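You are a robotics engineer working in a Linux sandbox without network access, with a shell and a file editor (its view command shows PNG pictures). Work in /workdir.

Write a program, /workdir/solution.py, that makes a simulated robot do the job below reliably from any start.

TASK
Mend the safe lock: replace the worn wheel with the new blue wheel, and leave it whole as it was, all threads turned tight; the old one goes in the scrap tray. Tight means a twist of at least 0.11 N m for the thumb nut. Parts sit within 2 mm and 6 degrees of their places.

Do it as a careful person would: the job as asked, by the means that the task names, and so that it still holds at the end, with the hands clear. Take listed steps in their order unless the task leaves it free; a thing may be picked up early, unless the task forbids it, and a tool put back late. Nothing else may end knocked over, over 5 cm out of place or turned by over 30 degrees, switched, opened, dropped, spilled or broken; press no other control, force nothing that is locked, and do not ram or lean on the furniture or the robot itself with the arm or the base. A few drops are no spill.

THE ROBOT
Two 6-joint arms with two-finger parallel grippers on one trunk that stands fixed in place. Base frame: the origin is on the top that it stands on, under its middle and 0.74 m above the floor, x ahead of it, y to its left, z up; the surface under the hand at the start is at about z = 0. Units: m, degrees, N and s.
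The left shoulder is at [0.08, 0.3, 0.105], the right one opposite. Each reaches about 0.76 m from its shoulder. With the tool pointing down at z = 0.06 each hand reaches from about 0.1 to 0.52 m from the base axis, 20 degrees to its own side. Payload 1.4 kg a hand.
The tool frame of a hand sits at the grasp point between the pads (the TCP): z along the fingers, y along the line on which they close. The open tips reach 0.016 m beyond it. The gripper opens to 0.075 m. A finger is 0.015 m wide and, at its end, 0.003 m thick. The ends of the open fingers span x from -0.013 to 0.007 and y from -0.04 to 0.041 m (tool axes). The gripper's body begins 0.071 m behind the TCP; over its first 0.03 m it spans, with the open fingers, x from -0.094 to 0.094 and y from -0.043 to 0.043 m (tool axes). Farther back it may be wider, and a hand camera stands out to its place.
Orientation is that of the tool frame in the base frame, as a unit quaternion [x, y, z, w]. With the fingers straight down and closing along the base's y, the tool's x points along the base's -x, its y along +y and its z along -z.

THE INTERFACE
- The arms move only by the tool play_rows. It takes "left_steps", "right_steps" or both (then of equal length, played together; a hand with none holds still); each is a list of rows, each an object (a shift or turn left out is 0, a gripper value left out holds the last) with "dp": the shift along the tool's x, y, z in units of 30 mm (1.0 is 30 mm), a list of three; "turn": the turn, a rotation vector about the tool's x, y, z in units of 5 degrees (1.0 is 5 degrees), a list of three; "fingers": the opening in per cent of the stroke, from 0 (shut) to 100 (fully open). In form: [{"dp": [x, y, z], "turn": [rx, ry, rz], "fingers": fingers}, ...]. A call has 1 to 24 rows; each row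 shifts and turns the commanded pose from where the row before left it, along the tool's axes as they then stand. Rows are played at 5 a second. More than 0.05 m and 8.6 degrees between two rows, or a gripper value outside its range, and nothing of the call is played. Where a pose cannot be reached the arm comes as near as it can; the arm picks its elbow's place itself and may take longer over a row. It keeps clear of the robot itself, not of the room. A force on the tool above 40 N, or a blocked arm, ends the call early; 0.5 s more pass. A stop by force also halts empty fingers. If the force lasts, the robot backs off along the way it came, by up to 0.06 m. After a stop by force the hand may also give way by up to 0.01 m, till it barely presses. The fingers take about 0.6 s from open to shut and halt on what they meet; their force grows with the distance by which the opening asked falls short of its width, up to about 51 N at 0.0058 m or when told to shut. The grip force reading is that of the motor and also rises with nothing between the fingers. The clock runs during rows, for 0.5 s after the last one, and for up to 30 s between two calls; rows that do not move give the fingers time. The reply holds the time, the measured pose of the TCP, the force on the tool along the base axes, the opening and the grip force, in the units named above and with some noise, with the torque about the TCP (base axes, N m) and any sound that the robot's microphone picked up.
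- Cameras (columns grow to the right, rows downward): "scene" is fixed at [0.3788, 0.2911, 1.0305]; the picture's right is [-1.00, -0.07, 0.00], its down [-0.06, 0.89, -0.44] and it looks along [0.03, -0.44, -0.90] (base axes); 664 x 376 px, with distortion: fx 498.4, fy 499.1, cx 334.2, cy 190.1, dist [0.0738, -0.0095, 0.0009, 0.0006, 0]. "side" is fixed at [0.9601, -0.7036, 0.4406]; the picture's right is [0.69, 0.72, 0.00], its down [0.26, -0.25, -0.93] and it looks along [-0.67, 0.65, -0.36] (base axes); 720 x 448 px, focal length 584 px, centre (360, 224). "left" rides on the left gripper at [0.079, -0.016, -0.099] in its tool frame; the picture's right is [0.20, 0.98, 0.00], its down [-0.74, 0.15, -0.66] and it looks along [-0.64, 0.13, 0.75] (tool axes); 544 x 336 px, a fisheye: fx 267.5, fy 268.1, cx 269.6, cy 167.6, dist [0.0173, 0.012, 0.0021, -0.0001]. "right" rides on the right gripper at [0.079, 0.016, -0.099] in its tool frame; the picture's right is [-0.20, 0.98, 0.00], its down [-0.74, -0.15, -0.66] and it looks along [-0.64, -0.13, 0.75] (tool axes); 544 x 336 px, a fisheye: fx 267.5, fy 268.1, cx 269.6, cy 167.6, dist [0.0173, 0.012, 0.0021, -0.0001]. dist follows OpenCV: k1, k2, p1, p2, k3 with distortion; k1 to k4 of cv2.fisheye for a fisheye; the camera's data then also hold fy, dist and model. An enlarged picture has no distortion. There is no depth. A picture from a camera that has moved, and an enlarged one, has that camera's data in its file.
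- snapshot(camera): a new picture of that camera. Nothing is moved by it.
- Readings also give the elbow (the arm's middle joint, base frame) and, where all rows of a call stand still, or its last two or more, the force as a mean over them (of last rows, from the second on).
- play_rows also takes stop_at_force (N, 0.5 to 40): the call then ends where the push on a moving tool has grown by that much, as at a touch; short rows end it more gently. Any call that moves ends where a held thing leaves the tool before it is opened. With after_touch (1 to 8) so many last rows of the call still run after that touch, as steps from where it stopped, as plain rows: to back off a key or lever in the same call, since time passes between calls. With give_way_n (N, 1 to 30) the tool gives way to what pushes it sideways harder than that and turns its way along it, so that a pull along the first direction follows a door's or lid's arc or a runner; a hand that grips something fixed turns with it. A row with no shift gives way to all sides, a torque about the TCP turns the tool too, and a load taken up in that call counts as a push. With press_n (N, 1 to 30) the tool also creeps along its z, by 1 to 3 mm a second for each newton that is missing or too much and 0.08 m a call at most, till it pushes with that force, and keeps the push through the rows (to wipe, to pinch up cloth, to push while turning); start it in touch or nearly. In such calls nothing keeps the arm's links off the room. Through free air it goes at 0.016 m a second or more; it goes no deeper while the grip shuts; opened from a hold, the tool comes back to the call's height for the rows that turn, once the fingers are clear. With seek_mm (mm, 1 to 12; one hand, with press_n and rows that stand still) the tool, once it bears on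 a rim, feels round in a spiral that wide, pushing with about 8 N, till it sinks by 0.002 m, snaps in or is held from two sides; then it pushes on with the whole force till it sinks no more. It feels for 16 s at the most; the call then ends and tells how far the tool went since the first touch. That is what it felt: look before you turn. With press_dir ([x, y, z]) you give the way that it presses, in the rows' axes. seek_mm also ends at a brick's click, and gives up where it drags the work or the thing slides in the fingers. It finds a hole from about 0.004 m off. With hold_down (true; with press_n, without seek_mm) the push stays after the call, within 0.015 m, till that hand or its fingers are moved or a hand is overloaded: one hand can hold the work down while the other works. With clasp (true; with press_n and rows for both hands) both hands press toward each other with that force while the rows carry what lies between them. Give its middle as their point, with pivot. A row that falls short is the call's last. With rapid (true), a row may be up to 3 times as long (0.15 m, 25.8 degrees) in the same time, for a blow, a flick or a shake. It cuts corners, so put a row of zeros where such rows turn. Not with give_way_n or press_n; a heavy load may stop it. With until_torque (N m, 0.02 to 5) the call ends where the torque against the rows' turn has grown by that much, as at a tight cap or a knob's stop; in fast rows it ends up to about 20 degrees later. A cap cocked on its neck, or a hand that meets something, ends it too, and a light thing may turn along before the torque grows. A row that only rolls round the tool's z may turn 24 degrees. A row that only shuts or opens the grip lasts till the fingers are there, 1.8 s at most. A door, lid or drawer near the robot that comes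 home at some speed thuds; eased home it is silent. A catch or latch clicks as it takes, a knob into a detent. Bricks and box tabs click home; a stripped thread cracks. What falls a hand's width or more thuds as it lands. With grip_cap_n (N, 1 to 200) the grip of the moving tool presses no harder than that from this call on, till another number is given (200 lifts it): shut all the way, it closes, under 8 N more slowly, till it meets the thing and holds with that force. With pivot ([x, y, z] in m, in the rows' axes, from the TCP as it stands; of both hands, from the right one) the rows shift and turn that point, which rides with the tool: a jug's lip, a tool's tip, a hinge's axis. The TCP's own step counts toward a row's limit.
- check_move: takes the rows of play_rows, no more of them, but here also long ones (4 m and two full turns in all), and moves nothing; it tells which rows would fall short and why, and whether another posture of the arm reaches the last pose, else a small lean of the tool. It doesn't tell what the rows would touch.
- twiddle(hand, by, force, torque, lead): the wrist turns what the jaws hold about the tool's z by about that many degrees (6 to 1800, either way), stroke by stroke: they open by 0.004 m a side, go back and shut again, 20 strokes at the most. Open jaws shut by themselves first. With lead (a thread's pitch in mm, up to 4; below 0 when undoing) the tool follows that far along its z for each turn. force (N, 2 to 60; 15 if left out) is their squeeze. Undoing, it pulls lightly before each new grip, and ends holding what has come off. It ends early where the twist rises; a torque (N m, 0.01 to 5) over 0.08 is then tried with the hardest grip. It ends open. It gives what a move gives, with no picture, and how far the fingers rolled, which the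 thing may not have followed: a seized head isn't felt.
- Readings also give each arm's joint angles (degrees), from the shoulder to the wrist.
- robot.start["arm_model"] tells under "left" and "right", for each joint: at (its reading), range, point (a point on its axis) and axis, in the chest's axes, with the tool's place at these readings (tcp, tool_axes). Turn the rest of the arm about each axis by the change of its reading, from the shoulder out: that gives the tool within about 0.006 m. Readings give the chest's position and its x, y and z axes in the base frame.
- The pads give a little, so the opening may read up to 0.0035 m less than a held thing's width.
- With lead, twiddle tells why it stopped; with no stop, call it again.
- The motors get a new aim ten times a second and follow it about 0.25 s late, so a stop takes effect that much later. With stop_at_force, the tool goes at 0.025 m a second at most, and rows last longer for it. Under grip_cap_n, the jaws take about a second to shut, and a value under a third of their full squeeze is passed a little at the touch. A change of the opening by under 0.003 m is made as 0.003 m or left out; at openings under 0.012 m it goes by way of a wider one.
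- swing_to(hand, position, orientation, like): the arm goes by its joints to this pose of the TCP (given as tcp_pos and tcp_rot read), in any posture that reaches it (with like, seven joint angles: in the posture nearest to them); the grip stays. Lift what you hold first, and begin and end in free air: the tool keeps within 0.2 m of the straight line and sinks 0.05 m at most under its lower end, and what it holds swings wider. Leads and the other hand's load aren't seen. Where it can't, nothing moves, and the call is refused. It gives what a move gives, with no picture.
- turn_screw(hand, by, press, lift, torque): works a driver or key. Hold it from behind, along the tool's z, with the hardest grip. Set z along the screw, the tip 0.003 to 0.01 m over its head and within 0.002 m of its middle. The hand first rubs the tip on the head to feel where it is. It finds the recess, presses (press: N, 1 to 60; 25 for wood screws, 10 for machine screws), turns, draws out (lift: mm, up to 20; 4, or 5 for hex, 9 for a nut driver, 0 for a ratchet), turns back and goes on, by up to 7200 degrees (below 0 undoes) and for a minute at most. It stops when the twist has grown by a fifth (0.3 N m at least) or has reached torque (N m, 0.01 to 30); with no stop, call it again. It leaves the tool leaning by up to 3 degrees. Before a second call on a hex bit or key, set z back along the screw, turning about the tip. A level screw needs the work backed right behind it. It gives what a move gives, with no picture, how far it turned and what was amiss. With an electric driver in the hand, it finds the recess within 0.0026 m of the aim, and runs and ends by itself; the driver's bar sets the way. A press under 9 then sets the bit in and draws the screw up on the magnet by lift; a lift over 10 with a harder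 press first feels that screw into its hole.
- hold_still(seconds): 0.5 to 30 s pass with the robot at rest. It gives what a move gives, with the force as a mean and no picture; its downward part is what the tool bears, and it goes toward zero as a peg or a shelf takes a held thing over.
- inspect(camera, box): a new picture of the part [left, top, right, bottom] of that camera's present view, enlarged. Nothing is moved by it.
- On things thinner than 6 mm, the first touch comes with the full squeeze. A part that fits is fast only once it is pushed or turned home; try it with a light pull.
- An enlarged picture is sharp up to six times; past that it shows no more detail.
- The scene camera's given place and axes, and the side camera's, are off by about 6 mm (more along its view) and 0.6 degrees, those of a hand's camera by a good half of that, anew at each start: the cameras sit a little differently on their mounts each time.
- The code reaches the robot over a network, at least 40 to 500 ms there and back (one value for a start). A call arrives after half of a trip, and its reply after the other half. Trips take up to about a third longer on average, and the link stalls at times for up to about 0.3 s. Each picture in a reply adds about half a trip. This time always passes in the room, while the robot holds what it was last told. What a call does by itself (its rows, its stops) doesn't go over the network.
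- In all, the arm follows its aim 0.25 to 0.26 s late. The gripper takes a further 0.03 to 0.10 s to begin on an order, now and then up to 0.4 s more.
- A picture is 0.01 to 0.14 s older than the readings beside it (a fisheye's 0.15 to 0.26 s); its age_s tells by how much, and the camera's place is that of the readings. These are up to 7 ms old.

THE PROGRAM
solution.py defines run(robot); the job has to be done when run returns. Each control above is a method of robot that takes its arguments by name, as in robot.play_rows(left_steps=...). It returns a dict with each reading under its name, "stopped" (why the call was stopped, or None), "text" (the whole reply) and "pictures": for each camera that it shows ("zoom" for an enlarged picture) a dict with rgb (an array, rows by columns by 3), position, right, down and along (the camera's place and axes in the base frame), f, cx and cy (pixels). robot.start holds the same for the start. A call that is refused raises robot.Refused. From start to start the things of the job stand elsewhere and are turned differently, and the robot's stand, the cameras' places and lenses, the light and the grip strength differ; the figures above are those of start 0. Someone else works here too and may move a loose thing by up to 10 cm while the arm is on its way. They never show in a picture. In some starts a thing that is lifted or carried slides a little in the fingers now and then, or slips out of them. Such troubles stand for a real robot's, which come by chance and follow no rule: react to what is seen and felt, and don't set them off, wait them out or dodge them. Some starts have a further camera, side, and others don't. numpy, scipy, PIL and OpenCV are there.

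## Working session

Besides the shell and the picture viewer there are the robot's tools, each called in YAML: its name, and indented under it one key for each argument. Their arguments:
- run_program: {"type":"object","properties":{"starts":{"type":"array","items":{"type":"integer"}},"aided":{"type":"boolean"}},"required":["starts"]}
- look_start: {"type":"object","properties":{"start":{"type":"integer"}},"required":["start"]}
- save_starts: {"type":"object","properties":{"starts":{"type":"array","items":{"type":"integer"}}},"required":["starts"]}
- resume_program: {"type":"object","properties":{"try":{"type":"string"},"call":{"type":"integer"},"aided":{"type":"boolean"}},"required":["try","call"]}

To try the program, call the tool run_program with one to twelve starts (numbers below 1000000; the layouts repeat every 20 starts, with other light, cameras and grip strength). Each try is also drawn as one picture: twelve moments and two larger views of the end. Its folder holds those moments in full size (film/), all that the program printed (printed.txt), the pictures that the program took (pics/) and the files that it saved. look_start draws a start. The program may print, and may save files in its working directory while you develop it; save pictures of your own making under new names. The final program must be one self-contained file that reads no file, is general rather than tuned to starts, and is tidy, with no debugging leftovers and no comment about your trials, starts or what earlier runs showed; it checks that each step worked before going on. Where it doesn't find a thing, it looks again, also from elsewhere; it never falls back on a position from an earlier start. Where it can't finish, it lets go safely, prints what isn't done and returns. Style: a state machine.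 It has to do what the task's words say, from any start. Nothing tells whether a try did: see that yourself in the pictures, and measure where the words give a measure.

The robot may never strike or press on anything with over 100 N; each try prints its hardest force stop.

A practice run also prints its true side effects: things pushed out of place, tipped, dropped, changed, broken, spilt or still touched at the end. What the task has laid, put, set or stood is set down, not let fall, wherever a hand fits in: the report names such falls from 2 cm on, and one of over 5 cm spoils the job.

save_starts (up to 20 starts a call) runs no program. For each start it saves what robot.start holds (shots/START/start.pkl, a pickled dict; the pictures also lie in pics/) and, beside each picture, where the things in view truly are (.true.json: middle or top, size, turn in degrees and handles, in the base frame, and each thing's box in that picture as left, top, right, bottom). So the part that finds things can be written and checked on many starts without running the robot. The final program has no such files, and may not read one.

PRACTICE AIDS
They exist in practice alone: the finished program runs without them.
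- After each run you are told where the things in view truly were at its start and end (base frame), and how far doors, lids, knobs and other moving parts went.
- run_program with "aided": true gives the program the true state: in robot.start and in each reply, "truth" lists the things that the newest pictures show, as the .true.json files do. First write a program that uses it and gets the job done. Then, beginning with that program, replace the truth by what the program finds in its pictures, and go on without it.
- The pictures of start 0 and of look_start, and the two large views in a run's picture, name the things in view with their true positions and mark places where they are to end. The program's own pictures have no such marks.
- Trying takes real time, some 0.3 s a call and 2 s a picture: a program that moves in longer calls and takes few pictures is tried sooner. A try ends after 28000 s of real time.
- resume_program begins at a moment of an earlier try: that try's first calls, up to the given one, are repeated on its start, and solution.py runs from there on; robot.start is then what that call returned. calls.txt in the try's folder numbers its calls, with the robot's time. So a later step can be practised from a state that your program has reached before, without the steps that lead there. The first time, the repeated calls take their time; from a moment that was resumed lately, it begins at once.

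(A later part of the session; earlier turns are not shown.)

```bash
cd /workdir; python3 -c "
import json,pickle
for s in range(20):
    d=pickle.load(open(f'shots/{s}/start.pkl','rb'))
    print('==',s, list(d['pictures']), d['left_tcp_pos'], d['right_tcp_pos'], d['pictures']['scene']['position'])
    t=json.load(open(f'shots/{s}/pics/000_scene.true.json'))
    items = t if isinstance(t,list) else t.get('things',t)
    for i in items: print('  ',{k:v for k,v in i.items() if k!='box'})
"
```

```text
== 0 ['scene', 'right', 'left', 'side'] [0.3977, 0.2942, 0.1153] [0.3988, -0.2946, 0.1207] [0.3788 0.2911 1.0305]
   {'name': 'blue wheel', 'centre': [0.15, -0.1, 0.016], 'size': [0.046, 0.046, 0.007], 'yaw': 0.0, 'tilt': 0, 'foot_top_z': [0.012, 0.019]}
   {'name': 'lock hood', 'centre': [0.37, -0.05, 0.03], 'size': [0.108, 0.058, 0.044], 'yaw': 0.0, 'tilt': 0, 'foot_top_z': [0.008, 0.052]}
   {'name': 'thumb nut', 'centre': [0.328, -0.05, 0.058], 'size': [0.025, 0.025, 0.013], 'yaw': 0.0, 'tilt': 0, 'foot_top_z': [0.052, 0.065]}
   {'name': 'thumb nut', 'centre': [0.412, -0.05, 0.058], 'size': [0.025, 0.025, 0.013], 'yaw': 0.0, 'tilt': 0, 'foot_top_z': [0.052, 0.065]}
   {'name': 'scrap', 'top': [0.67, -0.08, 0.004], 'size': [0.134, 0.104], 'yaw': 0.0}
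   {'name': 'leaflet', 'centre': [0.374, 0.134, 0.133], 'size': [0.42, 0.193, 0.265], 'yaw': -8.0, 'tilt': 0, 'foot_top_z': [0.0, 0.265]}
   {'name': 'scrap tray', 'centre': [0.67, -0.08, 0.015], 'size': [0.14, 0.11, 0.03], 'yaw': 0.0, 'tilt': 0, 'foot_top_z': [0.0, 0.03]}
== 1 ['scene', 'right', 'left', 'side'] [0.3915, 0.2939, 0.1175] [0.3975, -0.2946, 0.121] [-0.0309  0.0585  0.9495]
   {'name': 'blue wheel', 'centre': [0.25, 0.3, 0.016], 'size': [0.046, 0.046, 0.007], 'yaw': -90.0, 'tilt': 0, 'foot_top_z': [0.012, 0.019]}
   {'name': 'lock hood', 'centre': [0.3, 0.08, 0.03], 'size': [0.108, 0.058, 0.044], 'yaw': -90.0, 'tilt': 0, 'foot_top_z': [0.008, 0.052]}
   {'name': 'thumb nut', 'centre': [0.3, 0.122, 0.058], 'size': [0.025, 0.025, 0.013], 'yaw': -90.0, 'tilt': 0, 'foot_top_z': [0.052, 0.065]}
   {'name': 'thumb nut', 'centre': [0.3, 0.038, 0.058], 'size': [0.025, 0.025, 0.013], 'yaw': -90.0, 'tilt': 0, 'foot_top_z': [0.052, 0.065]}
   {'name': 'scrap', 'top': [0.27, -0.22, 0.004], 'size': [0.134, 0.104], 'yaw': -90.0}
   {'name': 'scrap tray', 'centre': [0.27, -0.22, 0.015], 'size': [0.14, 0.11, 0.03], 'yaw': -90.0, 'tilt': 0, 'foot_top_z': [0.0, 0.03]}
   {'name': 'leaflet', 'centre': [0.554, -0.043, 0.133], 'size': [0.42, 0.193, 0.265], 'yaw': -80.0, 'tilt': 0, 'foot_top_z': [0.0, 0.265]}
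   {'name': 'relocker box', 'centre': [0.66, -0.42, 0.035], 'size': [0.17, 0.12, 0.07], 'yaw': -90.0, 'tilt': 0, 'foot_top_z': [0.0, 0.07]}
   {'name': 'dial ring box', 'centre': [0.66, 0.56, 0.055], 'size': [0.15, 0.14, 0.11], 'yaw': -89.0, 'tilt': 0, 'foot_top_z': [0.0, 0.11]}
== 2 ['scene', 'right', 'left', 'side'] [0.3057, 0.295, 0.1345] [0.3987, -0.295, 0.1207] [ 0.0942 -0.0234  1.0105]
   {'name': 'blue wheel', 'centre': [0.25, 0.301, 0.016], 'size': [0.046, 0.046, 0.007], 'yaw': -95.0, 'tilt': 0, 'foot_top_z': [0.012, 0.019]}
   {'name': 'lock hood', 'centre': [0.3, 0.08, 0.03], 'size': [0.108, 0.058, 0.044], 'yaw': -90.0, 'tilt': 0, 'foot_top_z': [0.008, 0.052]}
   {'name': 'thumb nut', 'centre': [0.3, 0.122, 0.058], 'size': [0.025, 0.025, 0.013], 'yaw': -90.0, 'tilt': 0, 'foot_top_z': [0.052, 0.065]}
   {'name': 'thumb nut', 'centre': [0.3, 0.038, 0.058], 'size': [0.025, 0.025, 0.013], 'yaw': -90.0, 'tilt': 0, 'foot_top_z': [0.052, 0.065]}
   {'name': 'scrap', 'top': [0.27, -0.22, 0.004], 'size': [0.134, 0.104], 'yaw': -90.0}
   {'name': 'scrap tray', 'centre': [0.27, -0.22, 0.015], 'size': [0.14, 0.11, 0.03], 'yaw': -90.0, 'tilt': 0, 'foot_top_z': [0.0, 0.03]}
   {'name': 'leaflet', 'centre': [0.515, 0.112, 0.133], 'size': [0.42, 0.193, 0.265], 'yaw': -70.0, 'tilt': 0, 'foot_top_z': [0.0, 0.265]}
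   {'name': 'relocker box', 'centre': [0.66, -0.42, 0.035], 'size': [0.17, 0.12, 0.07], 'yaw': -90.0, 'tilt': 0, 'foot_top_z': [0.0, 0.07]}
   {'name': 'dial ring box', 'centre': [0.66, 0.56, 0.055], 'size': [0.15, 0.14, 0.11], 'yaw': -89.0, 'tilt': 0, 'foot_top_z': [0.0, 0.11]}
== 3 ['scene', 'right', 'left', 'side'] [0.3946, 0.2948, 0.1214] [0.3987, -0.2956, 0.1207] [ 0.0749 -0.1154  0.9878]
   {'name': 'blue wheel', 'centre': [0.25, 0.3, 0.016], 'size': [0.046, 0.046, 0.007], 'yaw': -90.0, 'tilt': 0, 'foot_top_z': [0.012, 0.019]}
   {'name': 'lock hood', 'centre': [0.3, 0.08, 0.03], 'size': [0.108, 0.058, 0.044], 'yaw': -90.0, 'tilt': 0, 'foot_top_z': [0.008, 0.052]}
   {'name': 'thumb nut', 'centre': [0.3, 0.122, 0.058], 'size': [0.025, 0.025, 0.013], 'yaw': -90.0, 'tilt': 0, 'foot_top_z': [0.052, 0.065]}
   {'name': 'thumb nut', 'centre': [0.3, 0.038, 0.058], 'size': [0.025, 0.025, 0.013], 'yaw': -90.0, 'tilt': 0, 'foot_top_z': [0.052, 0.065]}
   {'name': 'scrap', 'top': [0.27, -0.22, 0.004], 'size': [0.134, 0.104], 'yaw': -90.0}
   {'name': 'scrap tray', 'centre': [0.27, -0.22, 0.015], 'size': [0.14, 0.11, 0.03], 'yaw': -90.0, 'tilt': 0, 'foot_top_z': [0.0, 0.03]}
   {'name': 'leaflet', 'centre': [0.581, 0.097, 0.133], 'size': [0.42, 0.193, 0.265], 'yaw': -89.0, 'tilt': 0, 'foot_top_z': [0.0, 0.265]}
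   {'name': 'relocker box', 'centre': [0.66, -0.42, 0.035], 'size': [0.17, 0.12, 0.07], 'yaw': -90.0, 'tilt': 0, 'foot_top_z': [0.0, 0.07]}
   {'name': 'dial ring box', 'centre': [0.66, 0.56, 0.055], 'size': [0.15, 0.14, 0.11], 'yaw': -89.0, 'tilt': 0, 'foot_top_z': [0.0, 0.11]}
== 4 ['scene', 'right', 'left', 'side'] [0.3887, 0.2208, 0.1253] [0.3995, -0.2944, 0.1211] [ 0.0381 -0.0279  0.9872]
   {'name': 'blue wheel', 'centre': [0.25, 0.3, 0.016], 'size': [0.046, 0.046, 0.007], 'yaw': -90.0, 'tilt': 0, 'foot_top_z': [0.012, 0.019]}
   {'name': 'lock hood', 'centre': [0.3, 0.08, 0.03], 'size': [0.108, 0.058, 0.044], 'yaw': -90.0, 'tilt': 0, 'foot_top_z': [0.008, 0.052]}
   {'name': 'thumb nut', 'centre': [0.3, 0.122, 0.058], 'size': [0.025, 0.025, 0.013], 'yaw': -90.0, 'tilt': 0, 'foot_top_z': [0.052, 0.065]}
   {'name': 'thumb nut', 'centre': [0.3, 0.038, 0.058], 'size': [0.025, 0.025, 0.013], 'yaw': -90.0, 'tilt': 0, 'foot_top_z': [0.052, 0.065]}
   {'name': 'scrap', 'top': [0.27, -0.22, 0.004], 'size': [0.134, 0.104], 'yaw': -90.0}
   {'name': 'leaflet', 'centre': [0.504, 0.157, 0.133], 'size': [0.42, 0.193, 0.265], 'yaw': -85.0, 'tilt': 0, 'foot_top_z': [0.0, 0.265]}
   {'name': 'scrap tray', 'centre': [0.27, -0.22, 0.015], 'size': [0.14, 0.11, 0.03], 'yaw': -90.0, 'tilt': 0, 'foot_top_z': [0.0, 0.03]}
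   {'name': 'relocker box', 'centre': [0.66, -0.42, 0.035], 'size': [0.17, 0.12, 0.07], 'yaw': -90.0, 'tilt': 0, 'foot_top_z': [0.0, 0.07]}
   {'name': 'dial ring box', 'centre': [0.66, 0.56, 0.055], 'size': [0.15, 0.14, 0.11], 'yaw': -89.0, 'tilt': 0, 'foot_top_z': [0.0, 0.11]}
== 5 ['scene', 'right', 'left', 'side'] [0.3886, 0.22, 0.1255] [0.3945, -0.2941, 0.1276] [-0.0819 -0.0907  0.9696]
   {'name': 'blue wheel', 'centre': [0.25, 0.3, 0.016], 'size': [0.046, 0.046, 0.007], 'yaw': -90.0, 'tilt': 0, 'foot_top_z': [0.012, 0.019]}
   {'name': 'lock hood', 'centre': [0.3, 0.08, 0.03], 'size': [0.108, 0.058, 0.044], 'yaw': -90.0, 'tilt': 0, 'foot_top_z': [0.008, 0.052]}
   {'name': 'thumb nut', 'centre': [0.3, 0.122, 0.058], 'size': [0.025, 0.025, 0.013], 'yaw': -90.0, 'tilt': 0, 'foot_top_z': [0.052, 0.065]}
   {'name': 'thumb nut', 'centre': [0.3, 0.038, 0.058], 'size': [0.025, 0.025, 0.013], 'yaw': -90.0, 'tilt': 0, 'foot_top_z': [0.052, 0.065]}
   {'name': 'scrap', 'top': [0.27, -0.22, 0.004], 'size': [0.134, 0.104], 'yaw': -90.0}
   {'name': 'leaflet', 'centre': [0.497, 0.198, 0.133], 'size': [0.42, 0.193, 0.265], 'yaw': -84.0, 'tilt': 0, 'foot_top_z': [0.0, 0.265]}
   {'name': 'scrap tray', 'centre': [0.27, -0.22, 0.015], 'size': [0.14, 0.11, 0.03], 'yaw': -90.0, 'tilt': 0, 'foot_top_z': [0.0, 0.03]}
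   {'name': 'relocker box', 'centre': [0.66, -0.42, 0.035], 'size': [0.17, 0.12, 0.07], 'yaw': -90.0, 'tilt': 0, 'foot_top_z': [0.0, 0.07]}
   {'name': 'dial ring box', 'centre': [0.66, 0.56, 0.055], 'size': [0.15, 0.14, 0.11], 'yaw': -89.0, 'tilt': 0, 'foot_top_z': [0.0, 0.11]}
== 6 ['scene', 'right', 'left', 'side'] [0.3067, 0.2956, 0.1263] [0.399, -0.2948, 0.1204] [ 0.1789 -0.0358  1.0258]
   {'name': 'blue wheel', 'centre': [0.1, -0.05, 0.016], 'size': [0.046, 0.046, 0.007], 'yaw': 0.0, 'tilt': 0, 'foot_top_z': [0.012, 0.019]}
   {'name': 'lock hood', 'centre': [0.32, 0.0, 0.03], 'size': [0.108, 0.058, 0.044], 'yaw': 0.0, 'tilt': 0, 'foot_top_z': [0.008, 0.052]}
   {'name': 'thumb nut', 'centre': [0.278, 0.0, 0.058], 'size': [0.025, 0.025, 0.013], 'yaw': 0.0, 'tilt': 0, 'foot_top_z': [0.052, 0.065]}
   {'name': 'thumb nut', 'centre': [0.362, 0.0, 0.058], 'size': [0.025, 0.025, 0.013], 'yaw': 0.0, 'tilt': 0, 'foot_top_z': [0.052, 0.065]}
   {'name': 'scrap', 'top': [0.62, -0.03, 0.004], 'size': [0.134, 0.104], 'yaw': 0.0}
   {'name': 'leaflet', 'centre': [0.434, 0.201, 0.133], 'size': [0.42, 0.193, 0.265], 'yaw': 14.0, 'tilt': 0, 'foot_top_z': [0.0, 0.265]}
   {'name': 'scrap tray', 'centre': [0.62, -0.03, 0.015], 'size': [0.14, 0.11, 0.03], 'yaw': 0.0, 'tilt': 0, 'foot_top_z': [0.0, 0.03]}
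== 7 ['scene', 'right', 'left', 'side'] [0.3976, 0.2945, 0.1101] [0.3987, -0.2948, 0.1205] [ 0.0567 -0.0086  1.0028]
   {'name': 'blue wheel', 'centre': [0.25, 0.3, 0.016], 'size': [0.046, 0.046, 0.007], 'yaw': -90.0, 'tilt': 0, 'foot_top_z': [0.012, 0.019]}
   {'name': 'lock hood', 'centre': [0.3, 0.08, 0.03], 'size': [0.108, 0.058, 0.044], 'yaw': -90.0, 'tilt': 0, 'foot_top_z': [0.008, 0.052]}
   {'name': 'thumb nut', 'centre': [0.3, 0.122, 0.058], 'size': [0.025, 0.025, 0.013], 'yaw': -90.0, 'tilt': 0, 'foot_top_z': [0.052, 0.065]}
   {'name': 'thumb nut', 'centre': [0.3, 0.038, 0.058], 'size': [0.025, 0.025, 0.013], 'yaw': -90.0, 'tilt': 0, 'foot_top_z': [0.052, 0.065]}
   {'name': 'scrap', 'top': [0.27, -0.22, 0.004], 'size': [0.134, 0.104], 'yaw': -90.0}
   {'name': 'scrap tray', 'centre': [0.27, -0.22, 0.015], 'size': [0.14, 0.11, 0.03], 'yaw': -90.0, 'tilt': 0, 'foot_top_z': [0.0, 0.03]}
   {'name': 'leaflet', 'centre': [0.568, 0.126, 0.133], 'size': [0.42, 0.193, 0.265], 'yaw': -74.0, 'tilt': 0, 'foot_top_z': [0.0, 0.265]}
   {'name': 'relocker box', 'centre': [0.66, -0.42, 0.035], 'size': [0.17, 0.12, 0.07], 'yaw': -90.0, 'tilt': 0, 'foot_top_z': [0.0, 0.07]}
   {'name': 'dial ring box', 'centre': [0.66, 0.56, 0.055], 'size': [0.15, 0.14, 0.11], 'yaw': -89.0, 'tilt': 0, 'foot_top_z': [0.0, 0.11]}
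== 8 ['scene', 'right', 'left', 'side'] [0.3969, 0.2947, 0.1152] [0.3978, -0.2946, 0.1204] [ 0.4232 -0.0477  1.0185]
   {'name': 'blue wheel', 'centre': [0.25, 0.3, 0.016], 'size': [0.046, 0.046, 0.007], 'yaw': -90.0, 'tilt': 0, 'foot_top_z': [0.012, 0.019]}
   {'name': 'lock hood', 'centre': [0.3, 0.08, 0.03], 'size': [0.108, 0.058, 0.044], 'yaw': -90.0, 'tilt': 0, 'foot_top_z': [0.008, 0.052]}
   {'name': 'thumb nut', 'centre': [0.3, 0.122, 0.058], 'size': [0.025, 0.025, 0.013], 'yaw': -90.0, 'tilt': 0, 'foot_top_z': [0.052, 0.065]}
   {'name': 'thumb nut', 'centre': [0.3, 0.038, 0.058], 'size': [0.025, 0.025, 0.013], 'yaw': -90.0, 'tilt': 0, 'foot_top_z': [0.052, 0.065]}
   {'name': 'scrap', 'top': [0.27, -0.22, 0.004], 'size': [0.134, 0.104], 'yaw': -90.0}
   {'name': 'leaflet', 'centre': [0.532, 0.163, 0.133], 'size': [0.42, 0.193, 0.265], 'yaw': -99.0, 'tilt': 0, 'foot_top_z': [0.0, 0.265]}
   {'name': 'scrap tray', 'centre': [0.27, -0.22, 0.015], 'size': [0.14, 0.11, 0.03], 'yaw': -90.0, 'tilt': 0, 'foot_top_z': [0.0, 0.03]}
   {'name': 'relocker box', 'centre': [0.66, -0.42, 0.035], 'size': [0.17, 0.12, 0.07], 'yaw': -90.0, 'tilt': 0, 'foot_top_z': [0.0, 0.07]}
   {'name': 'dial ring box', 'centre': [0.66, 0.56, 0.055], 'size': [0.15, 0.14, 0.11], 'yaw': -89.0, 'tilt': 0, 'foot_top_z': [0.0, 0.11]}
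== 9 ['scene', 'right', 'left', 'side'] [0.3976, 0.295, 0.1153] [0.3998, -0.2954, 0.1203] [ 0.0158 -0.0111  1.007 ]
   {'name': 'blue wheel', 'centre': [0.25, 0.3, 0.016], 'size': [0.046, 0.046, 0.007], 'yaw': -90.0, 'tilt': 0, 'foot_top_z': [0.012, 0.019]}
   {'name': 'lock hood', 'centre': [0.3, 0.08, 0.03], 'size': [0.108, 0.058, 0.044], 'yaw': -90.0, 'tilt': 0, 'foot_top_z': [0.008, 0.052]}
   {'name': 'thumb nut', 'centre': [0.3, 0.122, 0.058], 'size': [0.025, 0.025, 0.013], 'yaw': -90.0, 'tilt': 0, 'foot_top_z': [0.052, 0.065]}
   {'name': 'thumb nut', 'centre': [0.3, 0.038, 0.058], 'size': [0.025, 0.025, 0.013], 'yaw': -90.0, 'tilt': 0, 'foot_top_z': [0.052, 0.065]}
   {'name': 'scrap', 'top': [0.27, -0.22, 0.004], 'size': [0.134, 0.104], 'yaw': -90.0}
   {'name': 'scrap tray', 'centre': [0.27, -0.22, 0.015], 'size': [0.14, 0.11, 0.03], 'yaw': -90.0, 'tilt': 0, 'foot_top_z': [0.0, 0.03]}
   {'name': 'relocker box', 'centre': [0.66, -0.42, 0.035], 'size': [0.17, 0.12, 0.07], 'yaw': -90.0, 'tilt': 0, 'foot_top_z': [0.0, 0.07]}
   {'name': 'leaflet', 'centre': [0.626, 0.044, 0.133], 'size': [0.42, 0.193, 0.265], 'yaw': -93.0, 'tilt': 0, 'foot_top_z': [0.0, 0.265]}
   {'name': 'dial ring box', 'centre': [0.66, 0.56, 0.055], 'size': [0.15, 0.14, 0.11], 'yaw': -89.0, 'tilt': 0, 'foot_top_z': [0.0, 0.11]}
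== 10 ['scene', 'right', 'left', 'side'] [0.3989, 0.2938, 0.1148] [0.3999, -0.2949, 0.12] [-0.0897 -0.1552  1.3418]
   {'name': 'blue wheel', 'centre': [0.25, 0.3, 0.016], 'size': [0.046, 0.046, 0.007], 'yaw': -90.0, 'tilt': 0, 'foot_top_z': [0.012, 0.019]}
   {'name': 'lock hood', 'centre': [0.3, 0.08, 0.03], 'size': [0.108, 0.058, 0.044], 'yaw': -90.0, 'tilt': 0, 'foot_top_z': [0.008, 0.052]}
   {'name': 'thumb nut', 'centre': [0.3, 0.122, 0.058], 'size': [0.025, 0.025, 0.013], 'yaw': -90.0, 'tilt': 0, 'foot_top_z': [0.052, 0.065]}
   {'name': 'thumb nut', 'centre': [0.3, 0.038, 0.058], 'size': [0.025, 0.025, 0.013], 'yaw': -90.0, 'tilt': 0, 'foot_top_z': [0.052, 0.065]}
   {'name': 'scrap', 'top': [0.27, -0.22, 0.004], 'size': [0.134, 0.104], 'yaw': -90.0}
   {'name': 'scrap tray', 'centre': [0.27, -0.22, 0.015], 'size': [0.14, 0.11, 0.03], 'yaw': -90.0, 'tilt': 0, 'foot_top_z': [0.0, 0.03]}
   {'name': 'relocker box', 'centre': [0.66, -0.42, 0.035], 'size': [0.17, 0.12, 0.07], 'yaw': -90.0, 'tilt': 0, 'foot_top_z': [0.0, 0.07]}
   {'name': 'leaflet', 'centre': [0.618, 0.025, 0.133], 'size': [0.42, 0.193, 0.265], 'yaw': -99.0, 'tilt': 0, 'foot_top_z': [0.0, 0.265]}
   {'name': 'dial ring box', 'centre': [0.66, 0.56, 0.055], 'size': [0.15, 0.14, 0.11], 'yaw': -89.0, 'tilt': 0, 'foot_top_z': [0.0, 0.11]}
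== 11 ['scene', 'right', 'left', 'side'] [0.3093, 0.2945, 0.1173] [0.3982, -0.2952, 0.121] [-0.1142 -0.1713  1.3012]
   {'name': 'blue wheel', 'centre': [0.25, 0.3, 0.016], 'size': [0.046, 0.046, 0.007], 'yaw': -90.0, 'tilt': 0, 'foot_top_z': [0.012, 0.019]}
   {'name': 'lock hood', 'centre': [0.3, 0.08, 0.03], 'size': [0.108, 0.058, 0.044], 'yaw': -90.0, 'tilt': 0, 'foot_top_z': [0.008, 0.052]}
   {'name': 'thumb nut', 'centre': [0.3, 0.122, 0.058], 'size': [0.025, 0.025, 0.013], 'yaw': -90.0, 'tilt': 0, 'foot_top_z': [0.052, 0.065]}
   {'name': 'thumb nut', 'centre': [0.3, 0.038, 0.058], 'size': [0.025, 0.025, 0.013], 'yaw': -90.0, 'tilt': 0, 'foot_top_z': [0.052, 0.065]}
   {'name': 'scrap', 'top': [0.27, -0.22, 0.004], 'size': [0.134, 0.104], 'yaw': -90.0}
   {'name': 'scrap tray', 'centre': [0.27, -0.22, 0.015], 'size': [0.14, 0.11, 0.03], 'yaw': -90.0, 'tilt': 0, 'foot_top_z': [0.0, 0.03]}
   {'name': 'leaflet', 'centre': [0.537, 0.128, 0.133], 'size': [0.42, 0.193, 0.265], 'yaw': -72.0, 'tilt': 0, 'foot_top_z': [0.0, 0.265]}
   {'name': 'relocker box', 'centre': [0.66, -0.42, 0.035], 'size': [0.17, 0.12, 0.07], 'yaw': -90.0, 'tilt': 0, 'foot_top_z': [0.0, 0.07]}
   {'name': 'dial ring box', 'centre': [0.66, 0.56, 0.055], 'size': [0.15, 0.14, 0.11], 'yaw': -89.0, 'tilt': 0, 'foot_top_z': [0.0, 0.11]}
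== 12 ['scene', 'right', 'left', 'side'] [0.3979, 0.2948, 0.1158] [0.3991, -0.2941, 0.1206] [ 0.1285 -0.15    1.009 ]
   {'name': 'blue wheel', 'centre': [0.25, 0.3, 0.016], 'size': [0.046, 0.046, 0.007], 'yaw': -90.0, 'tilt': 0, 'foot_top_z': [0.012, 0.019]}
   {'name': 'lock hood', 'centre': [0.3, 0.08, 0.03], 'size': [0.108, 0.058, 0.044], 'yaw': -90.0, 'tilt': 0, 'foot_top_z': [0.008, 0.052]}
   {'name': 'thumb nut', 'centre': [0.3, 0.122, 0.058], 'size': [0.025, 0.025, 0.013], 'yaw': -90.0, 'tilt': 0, 'foot_top_z': [0.052, 0.065]}
   {'name': 'thumb nut', 'centre': [0.3, 0.038, 0.058], 'size': [0.025, 0.025, 0.013], 'yaw': -90.0, 'tilt': 0, 'foot_top_z': [0.052, 0.065]}
   {'name': 'scrap', 'top': [0.27, -0.22, 0.004], 'size': [0.134, 0.104], 'yaw': -90.0}
   {'name': 'scrap tray', 'centre': [0.27, -0.22, 0.015], 'size': [0.14, 0.11, 0.03], 'yaw': -90.0, 'tilt': 0, 'foot_top_z': [0.0, 0.03]}
   {'name': 'leaflet', 'centre': [0.573, 0.1, 0.133], 'size': [0.42, 0.193, 0.265], 'yaw': -71.0, 'tilt': 0, 'foot_top_z': [0.0, 0.265]}
   {'name': 'relocker box', 'centre': [0.66, -0.42, 0.035], 'size': [0.17, 0.12, 0.07], 'yaw': -90.0, 'tilt': 0, 'foot_top_z': [0.0, 0.07]}
   {'name': 'dial ring box', 'centre': [0.66, 0.56, 0.055], 'size': [0.15, 0.14, 0.11], 'yaw': -89.0, 'tilt': 0, 'foot_top_z': [0.0, 0.11]}
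== 13 ['scene', 'right', 'left', 'side'] [0.3995, 0.2944, 0.1163] [0.3989, -0.295, 0.1197] [-0.0175 -0.104   0.9907]
   {'name': 'blue wheel', 'centre': [0.25, 0.3, 0.016], 'size': [0.046, 0.046, 0.007], 'yaw': -90.0, 'tilt': 0, 'foot_top_z': [0.012, 0.019]}
   {'name': 'lock hood', 'centre': [0.3, 0.08, 0.03], 'size': [0.108, 0.058, 0.044], 'yaw': -90.0, 'tilt': 0, 'foot_top_z': [0.008, 0.052]}
   {'name': 'thumb nut', 'centre': [0.3, 0.122, 0.058], 'size': [0.025, 0.025, 0.013], 'yaw': -90.0, 'tilt': 0, 'foot_top_z': [0.052, 0.065]}
   {'name': 'thumb nut', 'centre': [0.3, 0.038, 0.058], 'size': [0.025, 0.025, 0.013], 'yaw': -90.0, 'tilt': 0, 'foot_top_z': [0.052, 0.065]}
   {'name': 'scrap', 'top': [0.27, -0.22, 0.004], 'size': [0.134, 0.104], 'yaw': -90.0}
   {'name': 'scrap tray', 'centre': [0.27, -0.22, 0.015], 'size': [0.14, 0.11, 0.03], 'yaw': -90.0, 'tilt': 0, 'foot_top_z': [0.0, 0.03]}
   {'name': 'leaflet', 'centre': [0.596, 0.127, 0.133], 'size': [0.42, 0.193, 0.265], 'yaw': -95.0, 'tilt': 0, 'foot_top_z': [0.0, 0.265]}
   {'name': 'relocker box', 'centre': [0.66, -0.42, 0.035], 'size': [0.17, 0.12, 0.07], 'yaw': -90.0, 'tilt': 0, 'foot_top_z': [0.0, 0.07]}
   {'name': 'dial ring box', 'centre': [0.66, 0.56, 0.055], 'size': [0.15, 0.14, 0.11], 'yaw': -89.0, 'tilt': 0, 'foot_top_z': [0.0, 0.11]}
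== 14 ['scene', 'right', 'left', 'side'] [0.3067, 0.2956, 0.1231] [0.3965, -0.2952, 0.1239] [ 0.1875 -0.0579  0.9982]
   {'name': 'blue wheel', 'centre': [0.25, 0.3, 0.016], 'size': [0.046, 0.046, 0.007], 'yaw': -90.0, 'tilt': 0, 'foot_top_z': [0.012, 0.019]}
   {'name': 'lock hood', 'centre': [0.3, 0.08, 0.03], 'size': [0.108, 0.058, 0.044], 'yaw': -90.0, 'tilt': 0, 'foot_top_z': [0.008, 0.052]}
   {'name': 'thumb nut', 'centre': [0.3, 0.122, 0.058], 'size': [0.025, 0.025, 0.013], 'yaw': -90.0, 'tilt': 0, 'foot_top_z': [0.052, 0.065]}
   {'name': 'thumb nut', 'centre': [0.3, 0.038, 0.058], 'size': [0.025, 0.025, 0.013], 'yaw': -90.0, 'tilt': 0, 'foot_top_z': [0.052, 0.065]}
   {'name': 'scrap', 'top': [0.27, -0.22, 0.004], 'size': [0.134, 0.104], 'yaw': -90.0}
   {'name': 'scrap tray', 'centre': [0.27, -0.22, 0.015], 'size': [0.14, 0.11, 0.03], 'yaw': -90.0, 'tilt': 0, 'foot_top_z': [0.0, 0.03]}
   {'name': 'leaflet', 'centre': [0.504, 0.192, 0.133], 'size': [0.42, 0.193, 0.265], 'yaw': -76.0, 'tilt': 0, 'foot_top_z': [0.0, 0.265]}
   {'name': 'relocker box', 'centre': [0.66, -0.42, 0.035], 'size': [0.17, 0.12, 0.07], 'yaw': -90.0, 'tilt': 0, 'foot_top_z': [0.0, 0.07]}
   {'name': 'dial ring box', 'centre': [0.66, 0.56, 0.055], 'size': [0.15, 0.14, 0.11], 'yaw': -89.0, 'tilt': 0, 'foot_top_z': [0.0, 0.11]}
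== 15 ['scene', 'right', 'left', 'side'] [0.3971, 0.2944, 0.1171] [0.397, -0.2946, 0.1228] [ 0.5711 -0.2982  1.3547]
   {'name': 'blue wheel', 'centre': [0.53, 0.389, 0.016], 'size': [0.046, 0.046, 0.007], 'yaw': -135.0, 'tilt': 0, 'foot_top_z': [0.012, 0.019]}
   {'name': 'lock hood', 'centre': [0.41, 0.198, 0.03], 'size': [0.108, 0.058, 0.044], 'yaw': -135.0, 'tilt': 0, 'foot_top_z': [0.008, 0.052]}
   {'name': 'thumb nut', 'centre': [0.44, 0.228, 0.058], 'size': [0.025, 0.025, 0.013], 'yaw': -135.0, 'tilt': 0, 'foot_top_z': [0.052, 0.065]}
   {'name': 'thumb nut', 'centre': [0.38, 0.168, 0.058], 'size': [0.025, 0.025, 0.013], 'yaw': -135.0, 'tilt': 0, 'foot_top_z': [0.052, 0.065]}
   {'name': 'scrap', 'top': [0.177, 0.007, 0.004], 'size': [0.134, 0.104], 'yaw': -135.0}
   {'name': 'relocker box', 'centre': [0.311, -0.41, 0.035], 'size': [0.17, 0.12, 0.07], 'yaw': -135.0, 'tilt': 0, 'foot_top_z': [0.0, 0.07]}
   {'name': 'leaflet', 'centre': [0.626, 0.041, 0.133], 'size': [0.42, 0.193, 0.265], 'yaw': -155.0, 'tilt': 0, 'foot_top_z': [0.0, 0.265]}
   {'name': 'scrap tray', 'centre': [0.177, 0.007, 0.015], 'size': [0.14, 0.11, 0.03], 'yaw': -135.0, 'tilt': 0, 'foot_top_z': [0.0, 0.03]}
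== 16 ['scene', 'right', 'left', 'side'] [0.3983, 0.2954, 0.1161] [0.3974, -0.2944, 0.1212] [0.1826 0.1884 1.4208]
   {'name': 'blue wheel', 'centre': [0.53, 0.389, 0.016], 'size': [0.046, 0.046, 0.007], 'yaw': -135.0, 'tilt': 0, 'foot_top_z': [0.012, 0.019]}
   {'name': 'lock hood', 'centre': [0.41, 0.198, 0.03], 'size': [0.108, 0.058, 0.044], 'yaw': -135.0, 'tilt': 0, 'foot_top_z': [0.008, 0.052]}
   {'name': 'thumb nut', 'centre': [0.44, 0.228, 0.058], 'size': [0.025, 0.025, 0.013], 'yaw': -135.0, 'tilt': 0, 'foot_top_z': [0.052, 0.065]}
   {'name': 'thumb nut', 'centre': [0.38, 0.168, 0.058], 'size': [0.025, 0.025, 0.013], 'yaw': -135.0, 'tilt': 0, 'foot_top_z': [0.052, 0.065]}
   {'name': 'scrap', 'top': [0.177, 0.007, 0.004], 'size': [0.134, 0.104], 'yaw': -135.0}
   {'name': 'relocker box', 'centre': [0.311, -0.41, 0.035], 'size': [0.17, 0.12, 0.07], 'yaw': -135.0, 'tilt': 0, 'foot_top_z': [0.0, 0.07]}
   {'name': 'leaflet', 'centre': [0.593, 0.109, 0.133], 'size': [0.42, 0.193, 0.265], 'yaw': -143.0, 'tilt': 0, 'foot_top_z': [0.0, 0.265]}
   {'name': 'scrap tray', 'centre': [0.177, 0.007, 0.015], 'size': [0.14, 0.11, 0.03], 'yaw': -135.0, 'tilt': 0, 'foot_top_z': [0.0, 0.03]}
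== 17 ['scene', 'right', 'left', 'side'] [0.3971, 0.295, 0.1161] [0.3978, -0.2949, 0.1214] [0.33   0.0438 1.0219]
   {'name': 'blue wheel', 'centre': [0.25, 0.3, 0.016], 'size': [0.046, 0.046, 0.007], 'yaw': -90.0, 'tilt': 0, 'foot_top_z': [0.012, 0.019]}
   {'name': 'lock hood', 'centre': [0.3, 0.08, 0.03], 'size': [0.108, 0.058, 0.044], 'yaw': -90.0, 'tilt': 0, 'foot_top_z': [0.008, 0.052]}
   {'name': 'thumb nut', 'centre': [0.3, 0.122, 0.058], 'size': [0.025, 0.025, 0.013], 'yaw': -90.0, 'tilt': 0, 'foot_top_z': [0.052, 0.065]}
   {'name': 'thumb nut', 'centre': [0.3, 0.038, 0.058], 'size': [0.025, 0.025, 0.013], 'yaw': -90.0, 'tilt': 0, 'foot_top_z': [0.052, 0.065]}
   {'name': 'scrap', 'top': [0.27, -0.22, 0.004], 'size': [0.134, 0.104], 'yaw': -90.0}
   {'name': 'scrap tray', 'centre': [0.27, -0.22, 0.015], 'size': [0.14, 0.11, 0.03], 'yaw': -90.0, 'tilt': 0, 'foot_top_z': [0.0, 0.03]}
   {'name': 'relocker box', 'centre': [0.66, -0.42, 0.035], 'size': [0.17, 0.12, 0.07], 'yaw': -90.0, 'tilt': 0, 'foot_top_z': [0.0, 0.07]}
   {'name': 'leaflet', 'centre': [0.632, -0.017, 0.133], 'size': [0.42, 0.193, 0.265], 'yaw': -85.0, 'tilt': 0, 'foot_top_z': [0.0, 0.265]}
   {'name': 'dial ring box', 'centre': [0.66, 0.56, 0.055], 'size': [0.15, 0.14, 0.11], 'yaw': -89.0, 'tilt': 0, 'foot_top_z': [0.0, 0.11]}
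== 18 ['scene', 'right', 'left', 'side'] [0.3971, 0.2942, 0.1148] [0.399, -0.2944, 0.1199] [-0.0414  0.0498  0.9476]
   {'name': 'blue wheel', 'centre': [0.25, 0.3, 0.016], 'size': [0.046, 0.046, 0.007], 'yaw': -90.0, 'tilt': 0, 'foot_top_z': [0.012, 0.019]}
   {'name': 'lock hood', 'centre': [0.3, 0.08, 0.03], 'size': [0.108, 0.058, 0.044], 'yaw': -90.0, 'tilt': 0, 'foot_top_z': [0.008, 0.052]}
   {'name': 'thumb nut', 'centre': [0.3, 0.122, 0.058], 'size': [0.025, 0.025, 0.013], 'yaw': -90.0, 'tilt': 0, 'foot_top_z': [0.052, 0.065]}
   {'name': 'thumb nut', 'centre': [0.3, 0.038, 0.058], 'size': [0.025, 0.025, 0.013], 'yaw': -90.0, 'tilt': 0, 'foot_top_z': [0.052, 0.065]}
   {'name': 'scrap', 'top': [0.27, -0.22, 0.004], 'size': [0.134, 0.104], 'yaw': -90.0}
   {'name': 'scrap tray', 'centre': [0.27, -0.22, 0.015], 'size': [0.14, 0.11, 0.03], 'yaw': -90.0, 'tilt': 0, 'foot_top_z': [0.0, 0.03]}
   {'name': 'leaflet', 'centre': [0.557, 0.072, 0.133], 'size': [0.42, 0.193, 0.265], 'yaw': -85.0, 'tilt': 0, 'foot_top_z': [0.0, 0.265]}
   {'name': 'relocker box', 'centre': [0.66, -0.42, 0.035], 'size': [0.17, 0.12, 0.07], 'yaw': -90.0, 'tilt': 0, 'foot_top_z': [0.0, 0.07]}
   {'name': 'dial ring box', 'centre': [0.66, 0.56, 0.055], 'size': [0.15, 0.14, 0.11], 'yaw': -89.0, 'tilt': 0, 'foot_top_z': [0.0, 0.11]}
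== 19 ['scene', 'right', 'left', 'side'] [0.3976, 0.2945, 0.1157] [0.399, -0.2944, 0.121] [-0.0628 -0.03    0.9737]
   {'name': 'blue wheel', 'centre': [0.25, 0.3, 0.016], 'size': [0.046, 0.046, 0.007], 'yaw': -90.0, 'tilt': 0, 'foot_top_z': [0.012, 0.019]}
   {'name': 'lock hood', 'centre': [0.3, 0.08, 0.03], 'size': [0.108, 0.058, 0.044], 'yaw': -90.0, 'tilt': 0, 'foot_top_z': [0.008, 0.052]}
   {'name': 'thumb nut', 'centre': [0.3, 0.122, 0.058], 'size': [0.025, 0.025, 0.013], 'yaw': -90.0, 'tilt': 0, 'foot_top_z': [0.052, 0.065]}
   {'name': 'thumb nut', 'centre': [0.3, 0.038, 0.058], 'size': [0.025, 0.025, 0.013], 'yaw': -90.0, 'tilt': 0, 'foot_top_z': [0.052, 0.065]}
   {'name': 'scrap', 'top': [0.27, -0.22, 0.004], 'size': [0.134, 0.104], 'yaw': -90.0}
   {'name': 'scrap tray', 'centre': [0.27, -0.22, 0.015], 'size': [0.14, 0.11, 0.03], 'yaw': -90.0, 'tilt': 0, 'foot_top_z': [0.0, 0.03]}
   {'name': 'relocker box', 'centre': [0.66, -0.42, 0.035], 'size': [0.17, 0.12, 0.07], 'yaw': -90.0, 'tilt': 0, 'foot_top_z': [0.0, 0.07]}
   {'name': 'leaflet', 'centre': [0.584, 0.025, 0.133], 'size': [0.42, 0.193, 0.265], 'yaw': -94.0, 'tilt': 0, 'foot_top_z': [0.0, 0.265]}
   {'name': 'dial ring box', 'centre': [0.66, 0.56, 0.055], 'size': [0.15, 0.14, 0.11], 'yaw': -89.0, 'tilt': 0, 'foot_top_z': [0.0, 0.11]}
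```

```bash
cd /workdir; mkdir -p v; python3 -c "
from PIL import Image
ss=[1,2,4,6,8,10,15,16]
W=Image.new('RGB',(664*2,376*4))
for i,s in enumerate(ss):
    im=Image.open(f'shots/{s}/pics/000_scene.png'); print(im.size)
    W.paste(im,(664*(i%2),376*(i//2)))
W.save('v/m.png')
"
cat > solution.py <<'E'
import numpy as np
def run(robot):
    r=robot.inspect(camera='side',box=[360,90,610,320])
    print(r['text'])
    print({k:v for k,v in r['pictures']['zoom'].items() if k!='rgb'}, r['pictures']['zoom']['rgb'].shape)
    robot.inspect(camera='side',box=[380,100,500,200])
    robot.inspect(camera='side',box=[480,110,610,210])
    robot.inspect(camera='side',box=[350,170,480,270])
    robot.inspect(camera='side',box=[440,190,570,310])
    robot.inspect(camera='side',box=[330,225,465,320])
    robot.inspect(camera='scene',box=[300,215,410,285])
    robot.inspect(camera='scene',box=[420,210,500,270])
    print([m for m in dir(robot) if not m.startswith('_')])
E
```

```text
(664, 376)
(664, 376)
(664, 376)
(664, 376)
(664, 376)
(664, 376)
(664, 376)
(664, 376)
```

View /workdir/v/m.png

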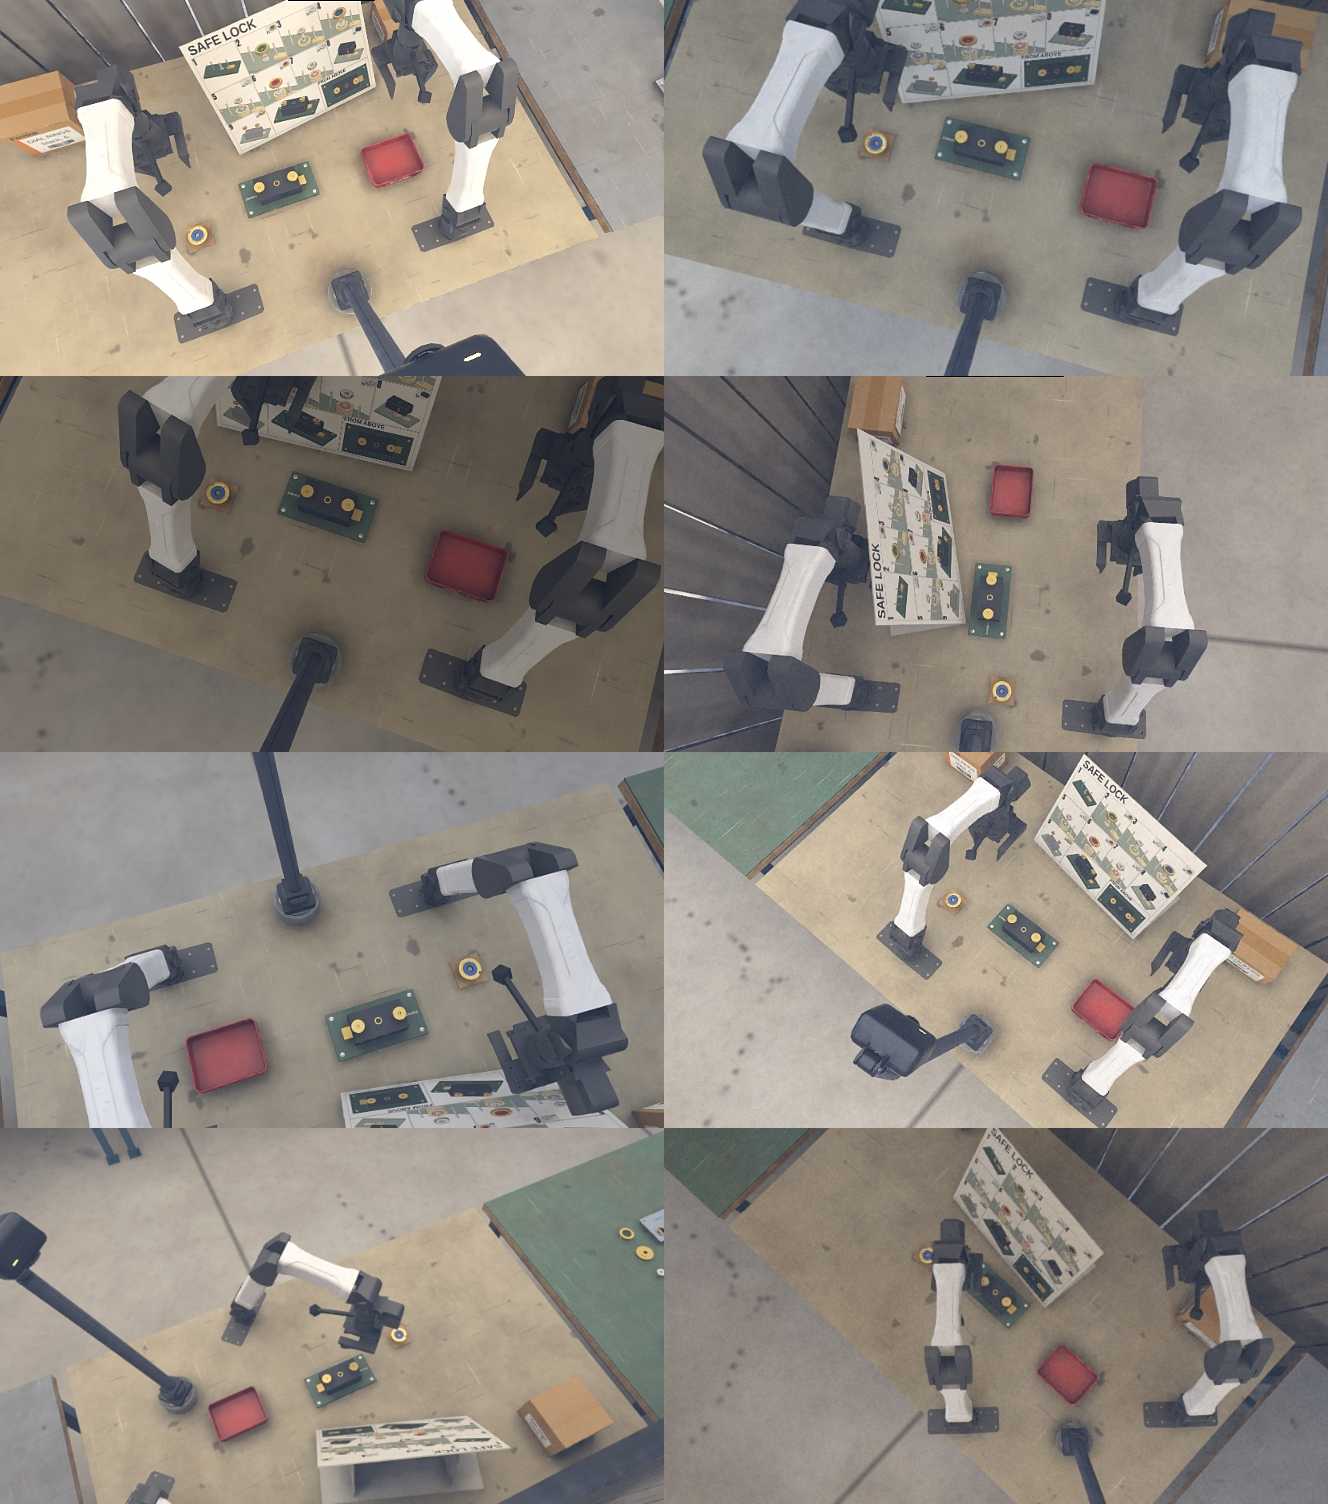

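run_program:
  starts: [0]
  aided: true

```text
start 0: the program ran to its end; ended at 1 s after 8 calls; force stops 0; side effects: none; picture: runs/002_start0/film.png
truly, at the start (base frame, m): blue wheel middle [0.15, -0.1, 0.016], turned 0.0 degrees; lock hood middle [0.37, -0.05, 0.03], turned 0.0 degrees; thumb nut middle [0.328, -0.05, 0.058], turned 0.0 degrees; thumb nut middle [0.412, -0.05, 0.058], turned 0.0 degrees; scrap top [0.67, -0.08, 0.004], turned 0.0 degrees; leaflet middle [0.374, 0.134, 0.133], turned -8.0 degrees; scrap tray middle [0.67, -0.08, 0.015], turned 0.0 degrees
truly, at the end (base frame, m): blue wheel middle [0.15, -0.1, 0.016], turned 0.0 degrees; lock hood middle [0.37, -0.05, 0.03], turned 0.0 degrees; thumb nut middle [0.328, -0.05, 0.058], turned 0.0 degrees; thumb nut middle [0.412, -0.05, 0.058], turned 0.0 degrees; scrap top [0.67, -0.08, 0.004], turned 0.0 degrees; leaflet middle [0.374, 0.134, 0.133], turned -8.0 degrees; scrap tray middle [0.67, -0.08, 0.015], turned 0.0 degrees
1.95 times; it has an f, cx and cy of its own
{'position': array([ 0.9601, -0.7036,  0.4406]), 'right': array([0.6943, 0.7197, 0.    ]), 'down': array([ 0.2565, -0.2474, -0.9343]), 'along': array([-0.6725,  0.6487, -0.3564]), 'f': 1138.5, 'cx': 116.5, 'cy': 261.0, 'age_s': 0.028} (448, 720, 3)
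['Refused', 'start']
```

```bash
cd /workdir; ls runs/002_start0 runs/002_start0/pics; cat runs/002_start0/calls.txt; python3 -c "
from PIL import Image
import glob
fs=sorted(glob.glob('runs/002_start0/pics/*zoom*.png'))
print(fs)
W=Image.new('RGB',(720*2,448*2))
for i,f in enumerate(fs[1:5]):
    W.paste(Image.open(f),(720*(i%2),448*(i//2)))
W.save('v/m.png')
W=Image.new('RGB',(720*2,448*2))
for i,f in enumerate(fs[5:8]):
    W.paste(Image.open(f),(720*(i%2),448*(i//2)))
W.save('v/m2.png')
"
```

```text
runs/002_start0:
calls.txt
film
film.png
pics
printed.txt
solution.py

runs/002_start0/pics:
000_left.json
000_left.png
000_right.json
000_right.png
000_scene.json
000_scene.png
000_side.json
000_side.png
001_zoom.json
001_zoom.png
002_zoom.json
002_zoom.png
003_zoom.json
003_zoom.png
004_zoom.json
004_zoom.png
005_zoom.json
005_zoom.png
006_zoom.json
006_zoom.png
007_zoom.json
007_zoom.png
008_zoom.json
008_zoom.png
1 0.1 s inspect
2 0.2 s inspect
3 0.3 s inspect
4 0.4 s inspect
5 0.5 s inspect
6 0.6 s inspect
7 0.8 s inspect
8 0.9 s inspect
['runs/002_start0/pics/001_zoom.png', 'runs/002_start0/pics/002_zoom.png', 'runs/002_start0/pics/003_zoom.png', 'runs/002_start0/pics/004_zoom.png', 'runs/002_start0/pics/005_zoom.png', 'runs/002_start0/pics/006_zoom.png', 'runs/002_start0/pics/007_zoom.png', 'runs/002_start0/pics/008_zoom.png']
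```

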